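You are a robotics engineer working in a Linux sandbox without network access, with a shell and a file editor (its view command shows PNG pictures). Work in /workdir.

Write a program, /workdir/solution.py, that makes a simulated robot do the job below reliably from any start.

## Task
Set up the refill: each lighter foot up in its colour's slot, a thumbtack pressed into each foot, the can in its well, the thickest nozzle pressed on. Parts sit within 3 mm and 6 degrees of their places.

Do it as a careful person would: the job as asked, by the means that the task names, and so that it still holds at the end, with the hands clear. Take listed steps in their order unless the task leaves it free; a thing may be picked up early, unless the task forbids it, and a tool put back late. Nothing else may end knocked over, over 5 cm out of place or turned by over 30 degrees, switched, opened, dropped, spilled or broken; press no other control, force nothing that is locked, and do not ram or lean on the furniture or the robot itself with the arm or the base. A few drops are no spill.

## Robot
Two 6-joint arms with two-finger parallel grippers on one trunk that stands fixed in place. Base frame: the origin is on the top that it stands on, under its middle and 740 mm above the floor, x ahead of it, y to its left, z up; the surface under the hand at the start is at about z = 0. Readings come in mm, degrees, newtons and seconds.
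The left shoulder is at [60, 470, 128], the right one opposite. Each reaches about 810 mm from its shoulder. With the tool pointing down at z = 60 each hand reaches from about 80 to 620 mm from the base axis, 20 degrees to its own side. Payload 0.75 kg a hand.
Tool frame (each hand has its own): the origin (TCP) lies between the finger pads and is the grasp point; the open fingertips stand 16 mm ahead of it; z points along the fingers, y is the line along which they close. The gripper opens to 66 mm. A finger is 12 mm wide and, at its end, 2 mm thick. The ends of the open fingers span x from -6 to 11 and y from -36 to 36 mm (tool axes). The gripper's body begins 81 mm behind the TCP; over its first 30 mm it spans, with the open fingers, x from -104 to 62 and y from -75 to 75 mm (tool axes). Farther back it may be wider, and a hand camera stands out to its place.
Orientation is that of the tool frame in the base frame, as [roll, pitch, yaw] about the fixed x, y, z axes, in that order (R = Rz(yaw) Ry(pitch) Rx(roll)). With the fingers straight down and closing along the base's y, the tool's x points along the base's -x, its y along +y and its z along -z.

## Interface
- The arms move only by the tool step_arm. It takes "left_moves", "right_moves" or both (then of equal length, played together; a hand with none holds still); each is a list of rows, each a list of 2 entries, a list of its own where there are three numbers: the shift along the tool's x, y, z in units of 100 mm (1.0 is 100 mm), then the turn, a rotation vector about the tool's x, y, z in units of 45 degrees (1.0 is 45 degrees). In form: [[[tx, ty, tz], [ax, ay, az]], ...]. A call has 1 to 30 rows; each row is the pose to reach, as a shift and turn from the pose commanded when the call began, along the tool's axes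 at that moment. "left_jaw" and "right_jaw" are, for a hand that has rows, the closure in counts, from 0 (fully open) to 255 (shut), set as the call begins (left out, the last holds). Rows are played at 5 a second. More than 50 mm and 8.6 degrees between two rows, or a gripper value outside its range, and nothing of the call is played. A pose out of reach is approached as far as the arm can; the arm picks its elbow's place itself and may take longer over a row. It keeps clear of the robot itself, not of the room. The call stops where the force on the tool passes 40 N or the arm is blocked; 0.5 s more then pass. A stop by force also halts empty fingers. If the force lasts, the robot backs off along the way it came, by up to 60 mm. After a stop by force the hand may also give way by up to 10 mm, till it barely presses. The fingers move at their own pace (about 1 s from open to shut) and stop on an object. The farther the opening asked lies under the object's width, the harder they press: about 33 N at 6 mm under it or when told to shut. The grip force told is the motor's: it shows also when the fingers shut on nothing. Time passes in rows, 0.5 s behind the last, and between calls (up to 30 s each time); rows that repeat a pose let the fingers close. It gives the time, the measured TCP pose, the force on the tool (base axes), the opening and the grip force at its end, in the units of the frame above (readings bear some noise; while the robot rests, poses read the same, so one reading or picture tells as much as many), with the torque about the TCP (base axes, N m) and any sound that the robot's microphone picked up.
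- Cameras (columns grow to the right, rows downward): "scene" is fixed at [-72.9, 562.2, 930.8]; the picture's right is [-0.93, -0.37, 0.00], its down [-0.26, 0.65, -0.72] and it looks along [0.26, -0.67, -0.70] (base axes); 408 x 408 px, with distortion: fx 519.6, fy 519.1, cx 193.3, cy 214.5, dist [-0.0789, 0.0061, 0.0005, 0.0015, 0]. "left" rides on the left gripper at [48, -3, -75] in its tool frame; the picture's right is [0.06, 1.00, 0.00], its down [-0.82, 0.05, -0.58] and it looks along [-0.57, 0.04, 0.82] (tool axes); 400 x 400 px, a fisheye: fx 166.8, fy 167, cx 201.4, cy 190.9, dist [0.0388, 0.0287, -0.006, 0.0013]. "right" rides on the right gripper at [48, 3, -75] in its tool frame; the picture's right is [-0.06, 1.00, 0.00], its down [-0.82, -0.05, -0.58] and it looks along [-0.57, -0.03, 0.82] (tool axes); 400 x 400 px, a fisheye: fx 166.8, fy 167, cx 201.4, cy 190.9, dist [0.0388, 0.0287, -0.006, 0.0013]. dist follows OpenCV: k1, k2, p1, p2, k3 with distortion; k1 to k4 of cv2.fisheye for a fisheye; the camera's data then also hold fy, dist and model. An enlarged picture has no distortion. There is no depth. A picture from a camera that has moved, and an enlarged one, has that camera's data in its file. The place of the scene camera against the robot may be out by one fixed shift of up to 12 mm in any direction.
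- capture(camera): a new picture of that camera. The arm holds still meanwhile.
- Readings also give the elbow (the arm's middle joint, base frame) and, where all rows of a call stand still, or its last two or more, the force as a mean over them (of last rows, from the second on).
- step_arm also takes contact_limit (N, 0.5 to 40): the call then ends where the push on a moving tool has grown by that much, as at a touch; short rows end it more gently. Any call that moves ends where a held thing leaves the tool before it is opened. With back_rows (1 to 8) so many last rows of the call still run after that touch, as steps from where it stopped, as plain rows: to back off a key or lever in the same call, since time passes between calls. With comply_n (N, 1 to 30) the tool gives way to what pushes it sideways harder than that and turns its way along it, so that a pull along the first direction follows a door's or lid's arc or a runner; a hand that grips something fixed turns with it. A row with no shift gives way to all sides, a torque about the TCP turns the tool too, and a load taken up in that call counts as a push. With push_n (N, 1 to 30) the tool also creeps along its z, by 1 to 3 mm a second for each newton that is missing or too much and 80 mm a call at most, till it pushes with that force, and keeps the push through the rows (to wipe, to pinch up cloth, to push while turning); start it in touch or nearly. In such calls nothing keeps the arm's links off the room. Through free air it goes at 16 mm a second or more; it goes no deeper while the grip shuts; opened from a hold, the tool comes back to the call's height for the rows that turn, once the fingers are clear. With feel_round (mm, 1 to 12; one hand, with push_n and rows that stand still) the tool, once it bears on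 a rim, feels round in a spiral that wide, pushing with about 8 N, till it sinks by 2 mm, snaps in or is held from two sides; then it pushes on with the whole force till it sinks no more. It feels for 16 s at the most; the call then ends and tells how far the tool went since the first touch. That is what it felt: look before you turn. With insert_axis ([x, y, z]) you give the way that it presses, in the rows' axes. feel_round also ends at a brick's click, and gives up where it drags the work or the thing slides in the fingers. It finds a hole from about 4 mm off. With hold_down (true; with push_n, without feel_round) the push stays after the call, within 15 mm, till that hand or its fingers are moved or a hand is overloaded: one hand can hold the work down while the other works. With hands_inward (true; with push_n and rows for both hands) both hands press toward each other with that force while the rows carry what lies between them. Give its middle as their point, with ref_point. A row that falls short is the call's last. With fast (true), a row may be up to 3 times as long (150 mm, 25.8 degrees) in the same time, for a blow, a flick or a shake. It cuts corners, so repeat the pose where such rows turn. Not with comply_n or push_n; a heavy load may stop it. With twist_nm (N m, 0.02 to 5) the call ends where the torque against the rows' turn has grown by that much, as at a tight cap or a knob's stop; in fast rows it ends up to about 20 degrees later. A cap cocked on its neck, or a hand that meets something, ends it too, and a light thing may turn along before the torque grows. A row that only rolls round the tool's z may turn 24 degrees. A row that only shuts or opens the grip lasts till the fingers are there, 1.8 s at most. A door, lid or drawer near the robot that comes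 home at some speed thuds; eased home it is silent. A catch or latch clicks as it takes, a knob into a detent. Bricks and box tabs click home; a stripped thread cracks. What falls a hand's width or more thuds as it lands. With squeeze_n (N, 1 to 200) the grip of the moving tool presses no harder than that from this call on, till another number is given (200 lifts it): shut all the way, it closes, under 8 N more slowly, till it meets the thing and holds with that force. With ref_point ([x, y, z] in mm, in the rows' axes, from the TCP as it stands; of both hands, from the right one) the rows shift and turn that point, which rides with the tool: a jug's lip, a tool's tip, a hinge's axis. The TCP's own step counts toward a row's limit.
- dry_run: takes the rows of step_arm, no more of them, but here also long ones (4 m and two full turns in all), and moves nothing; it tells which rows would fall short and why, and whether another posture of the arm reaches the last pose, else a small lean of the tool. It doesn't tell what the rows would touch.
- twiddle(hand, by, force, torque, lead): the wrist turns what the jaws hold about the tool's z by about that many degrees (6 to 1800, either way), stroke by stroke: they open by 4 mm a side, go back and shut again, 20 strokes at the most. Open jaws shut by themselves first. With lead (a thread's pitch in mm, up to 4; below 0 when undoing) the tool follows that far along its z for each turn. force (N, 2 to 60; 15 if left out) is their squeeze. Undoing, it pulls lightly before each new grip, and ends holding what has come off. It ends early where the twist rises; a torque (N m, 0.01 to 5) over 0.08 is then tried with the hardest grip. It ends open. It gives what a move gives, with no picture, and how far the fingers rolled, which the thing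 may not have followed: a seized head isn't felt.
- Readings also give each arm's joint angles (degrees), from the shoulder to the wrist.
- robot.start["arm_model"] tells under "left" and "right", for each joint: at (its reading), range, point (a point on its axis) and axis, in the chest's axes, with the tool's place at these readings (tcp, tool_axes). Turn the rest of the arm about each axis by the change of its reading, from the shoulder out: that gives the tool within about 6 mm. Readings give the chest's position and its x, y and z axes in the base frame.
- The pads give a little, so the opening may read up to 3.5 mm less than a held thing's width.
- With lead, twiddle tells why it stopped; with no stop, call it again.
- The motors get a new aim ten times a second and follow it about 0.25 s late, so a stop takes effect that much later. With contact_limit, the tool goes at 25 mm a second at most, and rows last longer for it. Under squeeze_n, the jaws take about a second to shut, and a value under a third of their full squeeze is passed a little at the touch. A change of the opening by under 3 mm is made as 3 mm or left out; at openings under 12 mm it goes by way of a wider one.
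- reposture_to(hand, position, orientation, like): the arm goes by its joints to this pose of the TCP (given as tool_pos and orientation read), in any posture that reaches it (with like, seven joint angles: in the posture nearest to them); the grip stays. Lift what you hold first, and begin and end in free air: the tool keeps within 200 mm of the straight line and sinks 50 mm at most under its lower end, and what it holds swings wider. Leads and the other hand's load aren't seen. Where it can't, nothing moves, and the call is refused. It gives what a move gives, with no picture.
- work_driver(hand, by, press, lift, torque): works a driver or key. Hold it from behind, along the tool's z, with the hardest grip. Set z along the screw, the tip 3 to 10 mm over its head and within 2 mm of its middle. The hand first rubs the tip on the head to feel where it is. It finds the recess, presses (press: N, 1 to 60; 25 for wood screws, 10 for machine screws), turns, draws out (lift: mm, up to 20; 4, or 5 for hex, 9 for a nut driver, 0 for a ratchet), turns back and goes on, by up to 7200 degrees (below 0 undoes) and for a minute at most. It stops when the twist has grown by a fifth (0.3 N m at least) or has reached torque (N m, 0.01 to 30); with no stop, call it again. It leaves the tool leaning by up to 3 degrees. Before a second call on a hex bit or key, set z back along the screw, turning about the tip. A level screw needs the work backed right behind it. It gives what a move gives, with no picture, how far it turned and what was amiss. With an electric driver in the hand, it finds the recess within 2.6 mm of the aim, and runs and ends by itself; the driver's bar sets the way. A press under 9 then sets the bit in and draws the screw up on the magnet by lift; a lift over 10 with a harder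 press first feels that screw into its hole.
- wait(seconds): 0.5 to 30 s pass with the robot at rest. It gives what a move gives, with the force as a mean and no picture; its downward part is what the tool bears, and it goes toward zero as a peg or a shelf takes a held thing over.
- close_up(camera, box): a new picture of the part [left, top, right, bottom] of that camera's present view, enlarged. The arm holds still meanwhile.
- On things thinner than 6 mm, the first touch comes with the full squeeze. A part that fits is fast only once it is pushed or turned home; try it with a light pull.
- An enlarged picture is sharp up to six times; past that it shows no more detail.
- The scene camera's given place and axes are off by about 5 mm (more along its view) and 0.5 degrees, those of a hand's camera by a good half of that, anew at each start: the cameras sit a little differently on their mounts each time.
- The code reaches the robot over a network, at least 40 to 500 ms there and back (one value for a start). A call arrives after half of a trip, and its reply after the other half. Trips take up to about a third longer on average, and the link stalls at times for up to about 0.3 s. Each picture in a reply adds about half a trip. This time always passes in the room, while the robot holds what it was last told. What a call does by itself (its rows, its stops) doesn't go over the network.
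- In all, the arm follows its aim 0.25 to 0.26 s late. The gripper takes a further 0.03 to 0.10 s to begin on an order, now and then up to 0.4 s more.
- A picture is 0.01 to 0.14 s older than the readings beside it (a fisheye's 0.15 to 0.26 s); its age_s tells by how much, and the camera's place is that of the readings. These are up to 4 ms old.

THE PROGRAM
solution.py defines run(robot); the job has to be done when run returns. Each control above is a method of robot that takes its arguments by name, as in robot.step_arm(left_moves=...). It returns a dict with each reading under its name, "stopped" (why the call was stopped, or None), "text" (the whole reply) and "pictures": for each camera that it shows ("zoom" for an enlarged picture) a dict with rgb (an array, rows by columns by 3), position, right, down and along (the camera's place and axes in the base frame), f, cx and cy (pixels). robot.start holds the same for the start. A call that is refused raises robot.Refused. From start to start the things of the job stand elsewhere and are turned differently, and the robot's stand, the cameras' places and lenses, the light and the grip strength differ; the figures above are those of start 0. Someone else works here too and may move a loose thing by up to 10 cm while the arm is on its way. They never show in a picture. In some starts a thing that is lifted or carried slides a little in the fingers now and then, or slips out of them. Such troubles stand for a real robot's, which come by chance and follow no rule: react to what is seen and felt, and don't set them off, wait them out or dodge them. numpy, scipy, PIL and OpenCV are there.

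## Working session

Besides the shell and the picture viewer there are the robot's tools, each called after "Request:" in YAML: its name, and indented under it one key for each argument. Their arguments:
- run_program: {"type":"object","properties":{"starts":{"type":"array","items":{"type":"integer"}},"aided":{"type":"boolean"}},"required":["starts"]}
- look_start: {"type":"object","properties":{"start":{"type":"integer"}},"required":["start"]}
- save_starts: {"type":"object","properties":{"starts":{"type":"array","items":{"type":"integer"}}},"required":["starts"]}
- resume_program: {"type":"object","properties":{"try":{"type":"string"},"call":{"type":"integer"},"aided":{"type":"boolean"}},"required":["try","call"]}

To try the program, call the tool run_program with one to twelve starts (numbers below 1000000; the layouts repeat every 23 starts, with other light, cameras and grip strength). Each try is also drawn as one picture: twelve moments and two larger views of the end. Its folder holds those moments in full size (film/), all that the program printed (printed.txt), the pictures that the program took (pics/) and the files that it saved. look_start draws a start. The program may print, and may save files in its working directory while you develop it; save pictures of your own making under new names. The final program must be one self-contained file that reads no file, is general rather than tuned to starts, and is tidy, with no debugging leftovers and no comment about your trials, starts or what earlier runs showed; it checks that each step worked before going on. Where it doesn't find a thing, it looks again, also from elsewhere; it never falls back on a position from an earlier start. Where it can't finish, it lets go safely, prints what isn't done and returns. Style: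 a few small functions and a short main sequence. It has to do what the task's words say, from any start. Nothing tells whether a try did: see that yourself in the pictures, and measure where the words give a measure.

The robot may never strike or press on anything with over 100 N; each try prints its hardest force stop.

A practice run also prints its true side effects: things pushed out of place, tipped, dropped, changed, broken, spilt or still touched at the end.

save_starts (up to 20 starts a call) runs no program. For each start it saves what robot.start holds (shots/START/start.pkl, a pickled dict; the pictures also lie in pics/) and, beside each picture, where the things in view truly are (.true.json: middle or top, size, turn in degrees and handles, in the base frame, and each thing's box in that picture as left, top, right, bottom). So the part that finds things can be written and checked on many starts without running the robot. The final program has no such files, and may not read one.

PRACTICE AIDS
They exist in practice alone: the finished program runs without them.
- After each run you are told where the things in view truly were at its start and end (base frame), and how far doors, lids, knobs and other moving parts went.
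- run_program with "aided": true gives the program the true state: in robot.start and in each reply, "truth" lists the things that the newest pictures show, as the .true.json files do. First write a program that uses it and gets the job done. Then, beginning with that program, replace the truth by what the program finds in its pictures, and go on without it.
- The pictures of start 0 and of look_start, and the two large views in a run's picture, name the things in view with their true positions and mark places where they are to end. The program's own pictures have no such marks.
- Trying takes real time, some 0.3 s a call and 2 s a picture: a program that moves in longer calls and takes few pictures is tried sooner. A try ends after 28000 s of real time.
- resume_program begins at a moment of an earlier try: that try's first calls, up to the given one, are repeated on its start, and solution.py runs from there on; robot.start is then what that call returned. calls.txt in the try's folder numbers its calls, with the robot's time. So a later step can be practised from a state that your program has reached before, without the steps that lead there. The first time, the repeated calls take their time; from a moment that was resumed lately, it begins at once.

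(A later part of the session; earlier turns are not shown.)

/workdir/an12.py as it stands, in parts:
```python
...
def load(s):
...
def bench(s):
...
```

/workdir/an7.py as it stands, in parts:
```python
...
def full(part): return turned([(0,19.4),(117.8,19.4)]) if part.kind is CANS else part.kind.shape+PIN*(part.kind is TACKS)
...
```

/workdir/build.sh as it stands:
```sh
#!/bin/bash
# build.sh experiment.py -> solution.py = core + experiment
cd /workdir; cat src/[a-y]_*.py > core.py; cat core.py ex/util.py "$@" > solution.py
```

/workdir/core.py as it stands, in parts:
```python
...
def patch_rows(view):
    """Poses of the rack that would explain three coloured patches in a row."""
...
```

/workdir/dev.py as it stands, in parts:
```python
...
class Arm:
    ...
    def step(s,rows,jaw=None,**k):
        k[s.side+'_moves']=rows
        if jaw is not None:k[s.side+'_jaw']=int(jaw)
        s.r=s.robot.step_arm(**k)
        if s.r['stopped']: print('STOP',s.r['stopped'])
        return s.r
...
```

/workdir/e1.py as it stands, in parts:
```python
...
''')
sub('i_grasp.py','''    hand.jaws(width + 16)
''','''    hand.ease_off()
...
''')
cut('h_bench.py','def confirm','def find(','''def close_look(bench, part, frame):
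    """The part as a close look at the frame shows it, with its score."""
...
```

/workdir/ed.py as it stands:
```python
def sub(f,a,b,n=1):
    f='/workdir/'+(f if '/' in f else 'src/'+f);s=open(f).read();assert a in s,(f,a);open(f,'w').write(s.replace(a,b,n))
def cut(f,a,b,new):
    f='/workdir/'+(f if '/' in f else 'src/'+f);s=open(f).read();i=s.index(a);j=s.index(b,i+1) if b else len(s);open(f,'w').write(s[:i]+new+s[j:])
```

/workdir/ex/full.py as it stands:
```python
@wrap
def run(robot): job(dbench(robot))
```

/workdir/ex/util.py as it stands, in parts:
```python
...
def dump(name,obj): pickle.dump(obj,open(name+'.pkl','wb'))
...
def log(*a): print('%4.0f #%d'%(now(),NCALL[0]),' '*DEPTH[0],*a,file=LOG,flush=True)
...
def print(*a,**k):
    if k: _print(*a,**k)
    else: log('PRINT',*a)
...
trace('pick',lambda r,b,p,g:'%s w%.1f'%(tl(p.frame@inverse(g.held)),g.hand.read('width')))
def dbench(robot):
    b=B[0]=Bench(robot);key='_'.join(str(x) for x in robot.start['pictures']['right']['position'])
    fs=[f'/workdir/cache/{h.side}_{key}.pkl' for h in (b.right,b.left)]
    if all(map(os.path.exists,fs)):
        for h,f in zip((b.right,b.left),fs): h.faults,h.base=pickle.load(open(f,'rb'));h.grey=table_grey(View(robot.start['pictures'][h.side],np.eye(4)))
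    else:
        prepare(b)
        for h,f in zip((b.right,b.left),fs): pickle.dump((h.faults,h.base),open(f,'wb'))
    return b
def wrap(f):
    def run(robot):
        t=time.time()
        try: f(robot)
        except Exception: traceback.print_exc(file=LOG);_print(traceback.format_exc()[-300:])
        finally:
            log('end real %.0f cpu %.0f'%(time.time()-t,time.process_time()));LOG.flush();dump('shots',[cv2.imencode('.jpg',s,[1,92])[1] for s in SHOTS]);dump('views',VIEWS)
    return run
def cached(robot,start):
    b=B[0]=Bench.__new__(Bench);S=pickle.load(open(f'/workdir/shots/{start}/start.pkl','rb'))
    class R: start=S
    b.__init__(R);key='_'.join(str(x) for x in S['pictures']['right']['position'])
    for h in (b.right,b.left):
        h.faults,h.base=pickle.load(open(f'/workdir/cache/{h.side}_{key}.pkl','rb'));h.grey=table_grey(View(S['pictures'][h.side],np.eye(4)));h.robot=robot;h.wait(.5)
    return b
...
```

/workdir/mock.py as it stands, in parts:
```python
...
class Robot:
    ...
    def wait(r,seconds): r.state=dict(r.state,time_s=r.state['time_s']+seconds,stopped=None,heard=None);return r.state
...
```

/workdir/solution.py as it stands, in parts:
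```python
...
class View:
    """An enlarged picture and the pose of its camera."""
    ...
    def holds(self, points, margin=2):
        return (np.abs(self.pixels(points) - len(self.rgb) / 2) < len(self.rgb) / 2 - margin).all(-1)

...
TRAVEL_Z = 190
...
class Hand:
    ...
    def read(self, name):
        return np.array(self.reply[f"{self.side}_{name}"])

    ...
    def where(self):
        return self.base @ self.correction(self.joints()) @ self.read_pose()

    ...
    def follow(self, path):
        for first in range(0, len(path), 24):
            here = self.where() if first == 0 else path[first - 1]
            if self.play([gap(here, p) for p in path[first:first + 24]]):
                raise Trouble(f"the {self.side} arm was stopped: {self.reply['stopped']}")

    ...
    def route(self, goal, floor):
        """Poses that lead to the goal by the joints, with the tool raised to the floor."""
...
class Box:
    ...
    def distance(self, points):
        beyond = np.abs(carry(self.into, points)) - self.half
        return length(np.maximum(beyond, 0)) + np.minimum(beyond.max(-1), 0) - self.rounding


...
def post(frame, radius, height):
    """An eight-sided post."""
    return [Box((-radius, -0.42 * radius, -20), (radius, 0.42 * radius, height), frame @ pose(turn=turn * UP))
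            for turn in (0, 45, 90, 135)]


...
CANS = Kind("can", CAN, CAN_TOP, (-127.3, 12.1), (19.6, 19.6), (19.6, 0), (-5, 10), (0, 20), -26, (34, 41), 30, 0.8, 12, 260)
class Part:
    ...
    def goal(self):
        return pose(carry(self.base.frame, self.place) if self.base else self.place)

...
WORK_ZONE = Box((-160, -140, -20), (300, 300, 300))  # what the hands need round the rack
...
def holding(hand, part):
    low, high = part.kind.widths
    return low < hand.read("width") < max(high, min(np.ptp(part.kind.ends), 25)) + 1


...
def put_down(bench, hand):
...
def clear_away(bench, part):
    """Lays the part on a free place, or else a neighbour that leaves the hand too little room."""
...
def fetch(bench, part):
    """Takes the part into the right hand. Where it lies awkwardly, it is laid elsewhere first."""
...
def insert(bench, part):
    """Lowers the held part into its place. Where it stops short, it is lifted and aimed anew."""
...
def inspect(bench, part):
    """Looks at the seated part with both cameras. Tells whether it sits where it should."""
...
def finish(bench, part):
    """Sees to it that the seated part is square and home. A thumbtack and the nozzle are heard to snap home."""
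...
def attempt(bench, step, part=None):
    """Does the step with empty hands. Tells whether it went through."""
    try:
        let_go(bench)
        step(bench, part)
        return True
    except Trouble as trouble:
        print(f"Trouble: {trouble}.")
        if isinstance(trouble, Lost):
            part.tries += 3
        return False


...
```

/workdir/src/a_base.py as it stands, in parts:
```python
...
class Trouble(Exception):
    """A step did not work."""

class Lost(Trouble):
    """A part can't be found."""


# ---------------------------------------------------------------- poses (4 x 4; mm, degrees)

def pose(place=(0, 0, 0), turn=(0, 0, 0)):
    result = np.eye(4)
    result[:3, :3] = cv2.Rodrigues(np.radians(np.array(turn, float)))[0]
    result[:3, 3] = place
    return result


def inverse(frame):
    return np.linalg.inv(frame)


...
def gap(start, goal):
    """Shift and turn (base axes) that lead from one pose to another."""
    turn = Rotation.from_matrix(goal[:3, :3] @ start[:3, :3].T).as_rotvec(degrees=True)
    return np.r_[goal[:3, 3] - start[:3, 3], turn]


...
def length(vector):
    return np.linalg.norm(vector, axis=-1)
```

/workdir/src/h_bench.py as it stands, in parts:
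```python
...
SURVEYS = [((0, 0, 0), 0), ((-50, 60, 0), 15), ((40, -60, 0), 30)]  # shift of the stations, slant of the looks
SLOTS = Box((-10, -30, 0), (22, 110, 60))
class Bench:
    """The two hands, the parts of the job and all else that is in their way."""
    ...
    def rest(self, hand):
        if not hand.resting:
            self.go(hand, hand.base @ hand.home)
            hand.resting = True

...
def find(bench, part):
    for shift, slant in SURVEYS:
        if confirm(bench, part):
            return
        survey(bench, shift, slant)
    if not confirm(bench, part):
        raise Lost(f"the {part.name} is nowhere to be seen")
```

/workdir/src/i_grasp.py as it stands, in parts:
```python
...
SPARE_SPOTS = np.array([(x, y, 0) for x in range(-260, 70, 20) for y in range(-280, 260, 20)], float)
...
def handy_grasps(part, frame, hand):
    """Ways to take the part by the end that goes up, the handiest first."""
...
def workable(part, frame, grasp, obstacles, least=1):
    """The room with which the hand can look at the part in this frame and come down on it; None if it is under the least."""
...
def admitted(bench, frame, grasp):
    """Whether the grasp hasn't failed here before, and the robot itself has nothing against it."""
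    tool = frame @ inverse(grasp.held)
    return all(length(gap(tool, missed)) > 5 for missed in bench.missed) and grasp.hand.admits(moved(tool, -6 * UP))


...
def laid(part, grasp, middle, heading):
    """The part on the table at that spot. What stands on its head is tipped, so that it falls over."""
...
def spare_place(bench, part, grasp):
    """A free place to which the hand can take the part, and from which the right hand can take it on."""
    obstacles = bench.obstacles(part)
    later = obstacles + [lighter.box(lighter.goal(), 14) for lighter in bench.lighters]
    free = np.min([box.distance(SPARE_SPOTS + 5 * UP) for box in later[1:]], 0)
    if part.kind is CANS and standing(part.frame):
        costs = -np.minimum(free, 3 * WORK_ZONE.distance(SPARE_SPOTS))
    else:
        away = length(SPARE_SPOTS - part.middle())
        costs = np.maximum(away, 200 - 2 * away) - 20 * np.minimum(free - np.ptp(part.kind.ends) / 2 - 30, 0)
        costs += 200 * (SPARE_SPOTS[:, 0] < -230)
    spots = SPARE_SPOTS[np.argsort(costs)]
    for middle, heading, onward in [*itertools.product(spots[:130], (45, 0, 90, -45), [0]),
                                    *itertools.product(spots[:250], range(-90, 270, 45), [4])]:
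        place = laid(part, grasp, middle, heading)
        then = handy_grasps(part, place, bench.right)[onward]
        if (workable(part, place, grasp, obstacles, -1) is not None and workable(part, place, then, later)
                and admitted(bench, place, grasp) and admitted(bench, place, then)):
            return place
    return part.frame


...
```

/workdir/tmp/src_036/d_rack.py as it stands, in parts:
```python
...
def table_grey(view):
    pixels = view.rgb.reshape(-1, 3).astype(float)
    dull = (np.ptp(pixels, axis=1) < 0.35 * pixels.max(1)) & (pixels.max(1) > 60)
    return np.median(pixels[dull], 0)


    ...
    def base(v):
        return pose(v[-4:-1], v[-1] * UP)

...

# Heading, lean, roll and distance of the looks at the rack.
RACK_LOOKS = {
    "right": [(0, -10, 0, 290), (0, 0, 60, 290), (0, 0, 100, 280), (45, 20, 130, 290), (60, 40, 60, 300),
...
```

```bash
cd /workdir; python - <<'E'
from ed import *
sub('i_grasp.py','''    spots = SPARE_SPOTS[np.argsort(costs)]
    for middle, heading, onward in [*itertools.product(spots[:130], (45, 0, 90, -45), [0]),
                                    *itertools.product(spots[:250], range(-90, 270, 45), [4])]:
        place = laid(part, grasp, middle, heading)
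        then = handy_grasps(part, place, bench.right)[onward]
        if (workable(part, place, grasp, obstacles, -1) is not None and workable(part, place, then, later)
                and admitted(bench, place, grasp) and admitted(bench, place, then)):
            return place
''','''    spots = [SPARE_SPOTS[index] for index in np.argsort(costs) if free[index] > 12]
    for onward, headings in ((0, (45, 0, 90, -45)), (0, (135, 180)), (4, (135, 180, 0, -45, -135, -90))):
        for middle, heading in itertools.product(spots, headings):
            place = laid(part, grasp, middle, heading)
            then = handy_grasps(part, place, bench.right)[onward]
            if (workable(part, place, then, later) and workable(part, place, grasp, obstacles, -1) is not None
                    and admitted(bench, place, grasp) and admitted(bench, place, then)):
                return place
''')
E
./build.sh ex/full.py; (timeout 560 python an16.py 0 1 2 3 4 5 7 8 9 > tmp/o1.txt 2>&1 &  timeout 560 python an16.py 10 11 12 13 14 15 16 17 18 19 > tmp/o2.txt 2>&1; wait); cat tmp/o1.txt tmp/o2.txt
```

```text
0 10s n5 
1 9s n5 
2 3s n4 
3 17s n6 
4 13s n6 
5 7s n5 
7 4s n3 
8 8s n6 
9 91s n7 thu[-42 72] -3.4 R l26 h23 r0 t12 o37 33s | noz[ 4 117] -6.2 L l23 h-87 r180 t0 o29 32s
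10 6s n3 
11 7s n5 
12 8s n4 
13 37s n7 noz[47 67] -6.4 R l8 h-176 r0 t0 o28 29s
14 11s n4 
15 12s n5 
16 48s n7 noz[-36 -47] -5.6 R l23 h0 r180 t0 o29 30s
17 11s n5 
18 3s n5 
19 9s n5 
```

```bash
cd /workdir; (timeout 560 python mock.py 15 > tmp/o1.txt 2>&1; timeout 300 python mock.py 10 3 >> tmp/o1.txt 2>&1 ) & (timeout 560 python mock.py 9 > tmp/o2.txt 2>&1;  timeout 300 python mock.py 13 5 >> tmp/o2.txt 2>&1); wait; cat tmp/o1.txt; echo; cat tmp/o2.txt
```

```text
1458 #1111  PRINT Not done: []
1458 #1111  end real 63 cpu 64
1326 #1005  PRINT Not done: []
1326 #1005  end real 52 cpu 52

1667 #1239  PRINT Not done: []
1667 #1239  end real 235 cpu 235
1190 #875  PRINT Trouble: the right arm was stopped: the held thing left the tool.
1796 #1351  PRINT Not done: []
1796 #1351  end real 110 cpu 109
```

```bash
cd /workdir; cat an12.py | head -40; ls runs | tail -5; ls runs/$(ls runs | tail -1); cat lg.sh
```

```text
# offline bench for a start from the stored survey
from off import *
import time,os,core
np.set_printoptions(precision=0)
def load(s):
    L,HH,n=pickle.load(open(sorted(glob.glob(f'runs/02[35]_start{s}/log.pkl'))[-1],'rb'));V=[]
    for side,p,d,T in L:
        v=mkview(d);v.covers=[carry(T,f) for f in fingers(66)];v.side=side;v.scale=length(p-v.camera[:3,3])/v.lens[0,0]*1.1;V.append(v)
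    for side in('left','right'):
        g=np.median([table_grey(v) for v in V if v.side==side],0)
        for v in V:
            if v.side==side: v.grey=g
    return V
def bench(s):
    S=pickle.load(open(f'shots/{s}/start.pkl','rb'))
    class R: start=S
    b=Bench(R);key='_'.join(str(x) for x in S['pictures']['right']['position'])
    for h in (b.right,b.left):
        h.faults,h.base=pickle.load(open(f'cache/{h.side}_{key}.pkl','rb'));h.admits=lambda g:True
    base=b.right.base
    b.furniture += post(base @ pose((60, -470, 0)), 103, 22) + post(base @ pose((60, -470, 0)), 75, 200) + post(base, 58, 900)
    return b
def surveyed(s):
    b=bench(s);V=load(s);it=iter(V);b.look=lambda *a:next(it,None);sc={}
    f=b.sightings
    def sg(p,v): r=f(p,v);sc[p]=r;return r
    b.sightings=sg
    def cf(bb,p): p.frame=p.hints[0] if p.hints else None
    core.confirm=cf;core.STATIONS=[(0,0,0)]*len(V);survey(b,(0,0,0),0);return b,sc
if __name__=='__main__':
  for s in map(int,sys.argv[1:]):
    t=time.time();b,sc=surveyed(s);o=[]
    for p in b.parts:
        R=sc[p]
        if not R or p.frame is None: o.append(p.colour[0]+' none');continue
        same=[(f,x) for f,x in R if length(p.middle(f)-p.middle())<15]
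        o.append('%s%s'%(p.colour[0],p.middle()[:2].astype(int))+'/'.join('%d%s'%(x*100,'u' if standing(f) else '' if f[:3,2]@p.frame[:3,2]>0 else 'R') for f,x in same[:3])+(' alt%d'%(100*max([0]+[x for f,x in R if length(p.middle(f)-p.middle())>15])) if p.kind is NOZZLES else ''))
    print(s,'%.0fs'%(time.time()-t),' '.join(o).replace('[ ','[').replace('  ',' '),flush=True)
    pickle.dump(([(p.colour,p.frame) for p in b.parts],b.furniture,b.leaflet),open(f'cache/layout{s}.pkl','wb'))
037_start17
037_start18
037_start19
037_start3
037_start9
film
film.png
log.txt
pics
printed.txt
shots.pkl
solution.py
views.pkl
#!/bin/bash
# lg.sh start [from-regex] : compact log of the newest run of that start
f=$(ls -d /workdir/runs/*_start$1 | tail -1)/log.txt
sed -n "/${2:-survey}/,\$p" $f | sed 's/  */ /g; s/\[ /[/g; s/-0\. /0 /g; s/-0\.\]/0]/g; s/\. / /g; s/\.\]/]/g' | cut -c1-230
```

```bash
cd /workdir; cp -r src tmp/src_037; cat > src/k_main.py <<'E'


# ---------------------------------------------------------------- the job

def learn_arms(bench):
    """Calibrates both arms on the rack, which also tells where the robot's own body is."""
    for hand in (bench.right, bench.left):
        hand.base = bench.right.base if hand is bench.left else inverse(pose(FIRST_LOOK))
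        learn_arm(hand)
        hand.follow(hand.route(hand.base @ hand.home, TRAVEL_Z))
    trunk, shoulder = bench.right.base, bench.right.base @ pose((60, -470, 0))
    bench.furniture += post(shoulder, 103, 22) + post(shoulder, 75, 200) + post(trunk, 58, 900)


def make_way(bench, part):
    """Lays the part elsewhere if it is in the hands' way, or would be hard to get at beside the lighters."""
    def in_the_way():
        if part.kind is CANS:
            return part.frame is None or WORK_ZONE.distance(part.middle()) < 0
        return part.frame is not None and SLOTS.distance(part.middle()) < 85
    if not part.seated and in_the_way():
        find(bench, part)
        if in_the_way():
            clear_away(bench, part)


def install(bench, part):
    part.tries += 1
    if part is not bench.can:
        make_way(bench, bench.can)
    if not part.seated:
        fetch(bench, part)
        bench.right.sounds = []
        insert(bench, part)
    finish(bench, part)


def recheck(bench, part):
    part.done, was_done = False, part.done
    part.done = was_done and inspect(bench, part)


def withdraw(bench):
    bench.rest(bench.left)
    bench.rest(bench.right)


def let_go(bench):
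    """Lays down what a hand still holds. A part that it has lost over its place may have gone in."""
    for hand in (bench.right, bench.left):
        hand.wait(0.5)
        part = hand.part
        if part and holding(hand, part):
            put_down(bench, hand)
        elif part:
            hand.part = None
            if length((hand.where() @ hand.held)[:2, 3] - part.goal()[:2, 3]) < 5:
                part.frame, part.seated = part.goal(), True


def attempt(times, step, bench, *arguments):
    """Tries the step so many times at most, each time with empty hands. Tells whether it went through."""
    for _ in range(times):
        try:
            let_go(bench)
            step(bench, *arguments)
            return True
        except Trouble as trouble:
            print(f"Trouble: {trouble}.")
    return False


def next_part(bench):
    return next((part for part in bench.parts if not part.done and part.tries < 7 and (part.base is None or part.base.done)), None)


def assemble(bench):
    """Installs the parts in their order and checks them all once more, till nothing is left that can be done."""
    for _ in range(4):
        for part in itertools.islice(iter(lambda: next_part(bench), None), 60):
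            attempt(1, install, bench, part)
        for part in bench.parts:
            attempt(1, recheck, bench, part)
        if next_part(bench) is None:
            break


def run(robot):
    bench = Bench(robot)
    if attempt(2, learn_arms, bench) and attempt(3, survey, bench, *SURVEYS[0]):
        for part in (bench.can, *bench.tacks, bench.nozzle):
            attempt(2, make_way, bench, part)
        assemble(bench)
    attempt(3, withdraw, bench)
    undone = [part.name for part in bench.parts if not part.done]
    print(f"Not done: the {', the '.join(undone)}." if undone else "The refill is set up.")
E
python - <<'E'
from ed import *
sub('a_base.py','''

class Lost(Trouble):
    """A part can't be found."""
''','')
sub('h_bench.py','''        raise Lost(f"the {part.name} is nowhere to be seen")''','''        part.tries += 3
        raise Trouble(f"the {part.name} is nowhere to be seen")''')
sub('d_rack.py','''# Heading, lean, roll and distance of the looks at the rack.
''','''FIRST_LOOK = (330, -170, 0)  # the middle of the bench in the robot's frame: the first, wide looks for the rack go here
# Heading, lean, roll and distance of the looks at the rack.
''')
cut('ex/util.py','def dbench(robot):','def wrap(f):','''_init=Bench.__init__
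def binit(b,r): _init(b,r);B[0]=b
Bench.__init__=binit
_learn=learn_arm
def learn_arm(h):
    key='_'.join(str(x) for x in h.robot.start['pictures']['right']['position']);f=f'/workdir/cache/{h.side}_{key}.pkl'
    if os.path.exists(f): h.faults,h.base=pickle.load(open(f,'rb'));h.grey=table_grey(View(h.robot.start['pictures'][h.side],np.eye(4)))
    else: _learn(h);pickle.dump((h.faults,h.base),open(f,'wb'));log('learnt',h.side,h.faults,h.base[:3,3])
_sr=sight_rack
def sight_rack(v,g):
    r=_sr(v,g);log('rack',None if r is None else gap(np.eye(4),r[0]));return r
''')
s=open('ex/util.py').read();i=s.find('def cached(robot,start)');open('ex/util.py','w').write(s[:i])
open('ex/full.py','w').write('run=wrap(run)\n')
E
cat ed.py; ./build.sh ex/full.py; grep -n "Lost" solution.py; sed -i 's/^CAP=.*//' ex/util.py; grep -n "CAP" ex/util.py; timeout 500 python mock.py 2
```

```text
def sub(f,a,b,n=1):
    f='/workdir/'+(f if '/' in f else 'src/'+f);s=open(f).read();assert a in s,(f,a);open(f,'w').write(s.replace(a,b,n))
def cut(f,a,b,new):
    f='/workdir/'+(f if '/' in f else 'src/'+f);s=open(f).read();i=s.index(a);j=s.index(b,i+1) if b else len(s);open(f,'w').write(s[:i]+new+s[j:])
10:NCALL=[0];CAP=[3600]
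75:    if r['time_s']>CAP[0]: raise RuntimeError('cap')
 355 #300  PRINT Trouble: the black nozzle on the blue can is nowhere to be seen.
1611 #1230  PRINT Trouble: the black nozzle on the blue can is nowhere to be seen.
1687 #1313  PRINT Not done: the black nozzle on the blue can.
1687 #1313  end real 68 cpu 68
```

```bash
cd /workdir; cat > an22.py <<'E'
from an12 import *
V=load(4)
for v in V:
    t=time.time();r=sight_rack(v,[np.eye(4),*patch_rows(v)]);print(v.side,None if r is None else gap(np.eye(4),r[0]),'%.1f'%(time.time()-t))
E
python an22.py
```

```text
right None 0.0
right None 0.1
right None 0.0
right None 0.0
right None 0.0
right None 0.0
right [-0.  1.  1. -0.  0.  0.] 0.1
right [-1. -1.  0. -0. -0. -0.] 0.1
right None 0.0
left None 0.0
left None 0.0
left None 0.0
```

```bash
cd /workdir; sed 's/  */ /g' tmp/mock2/log.txt | grep -v -E "close_in|push|grip" | sed -n 1,52p | cut -c1-150
```

```text
 4 #6 survey 0 0 0 0
 77 #63 spot@0 ['[ 83.8 -77.9 127.3] tilt[-0. 0.] yaw0 0.90']
 80 #67 refit@0 can [ 83.8 -77.9 127.3] tilt[-0. 0.] yaw0 0.90 moved [0. 0. 0.] dz0.0
 80 #67 = None 
 purple lighter: [ -36.7 -300. 6.9] down110
 yellow lighter: [-131.5 -269.3 6.9] down101
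 red lighter: [ 42.2 -244.2 6.9] down58
 green thumbtack on the purple lighter: [ 113.8 -137.4 4.4] down-86 | [-183.8 99.9 4.4] down56 | [-200.7 47.8 4.4] down84
 green thumbtack on the yellow lighter: [-183.8 99.9 4.4] down56 | [-200.7 47.8 4.4] down84
 green thumbtack on the red lighter: [-200.7 47.8 4.4] down84
 blue can: [ 83.8 -77.9 127.3] tilt[-0. 0.] yaw0
 black nozzle on the blue can: [ 11.8 -59.8 9.8] down-16
 81 #69 make_way blue can
 85 #73 spot@0 ['[ 83.8 -77.9 127.3] tilt[-0. 0.] yaw0 0.90']
 88 #77 refit@0 can [ 83.8 -77.9 127.3] tilt[-0. 0.] yaw0 0.90 moved [0. 0. 0.] dz0.0
 88 #77 clear_away blue can
 92 #79 easiest_grasp blue can
 92 #80 = <right open54> 4.00 
 92 #80 pick blue can <right open54>
 98 #84 refit@0 can [ 83.8 -77.9 127.3] tilt[-0. 0.] yaw0 0.90 moved [0. 0. 0.] dz0.0
 110 #91 = None [ 85. -81. 114.] head-69 lean0 roll0 w38.0
 110 #91 spare_place blue can <right open54>
 110 #93 = [-260. -80. 127.3] tilt[-0. 0.] yaw0 
 129 #110 make_way tack purple lighter
 130 #112 make_way tack yellow lighter
 131 #114 make_way tack red lighter
 132 #116 make_way black nozzle
 132 #116 survey 0 0 0 0
 207 #175 spot@0 ['[-260. -80. 122.4] tilt[-0. 0.] yaw0 0.90']
 211 #179 refit@0 can [-260. -80. 122.4] tilt[-0. 0.] yaw0 0.90 moved [0. 0. 0.] dz0.0
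 211 #179 = None 
 purple lighter: [ -36.7 -300. 6.9] down110
 yellow lighter: [-131.5 -269.3 6.9] down101
 red lighter: [ 42.2 -244.2 6.9] down58
 green thumbtack on the purple lighter: [ 113.8 -137.4 4.4] down-86 | [-183.8 99.9 4.4] down56 | [-200.7 47.8 4.4] down84
 green thumbtack on the yellow lighter: [-183.8 99.9 4.4] down56 | [-200.7 47.8 4.4] down84
 green thumbtack on the red lighter: [-200.7 47.8 4.4] down84
 blue can: [-260. -80. 122.4] tilt[-0. 0.] yaw0
 black nozzle on the blue can: [ 11.8 -59.8 9.8] down-16
 211 #179 survey -50 60 0 15
 279 #235 spot@0 ['[-260. -80. 122.4] tilt[-0. 0.] yaw0 0.90']
 282 #239 refit@0 can [-260. -80. 122.4] tilt[-0. 0.] yaw0 0.90 moved [0. 0. 0.] dz0.0
 282 #239 = None 
 purple lighter: [ -36.7 -300. 6.9] down110
 yellow lighter: [-131.5 -269.3 6.9] down101
 red lighter: [ 42.2 -244.2 6.9] down58
 green thumbtack on the purple lighter: [ 113.8 -137.4 4.4] down-86 | [-200.7 47.8 4.4] down84 | [-183.8 99.9 4.4] down56
 green thumbtack on the yellow lighter: [-200.7 47.8 4.4] down84 | [-183.8 99.9 4.4] down56
 green thumbtack on the red lighter: [-183.8 99.9 4.4] down56
 blue can: [-260. -80. 122.4] tilt[-0. 0.] yaw0
 black nozzle on the blue can: [ 11.8 -59.8 9.8] down-16
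 282 #239 survey 40 -60 0 30
```

```bash
cd /workdir; sed -i 's/CAP=\[3600\]/CAP=[4000]/' ex/util.py; ./build.sh ex/full.py; python -c "import ast;ast.parse(open('solution.py').read())"
```

```text
(no output)
```

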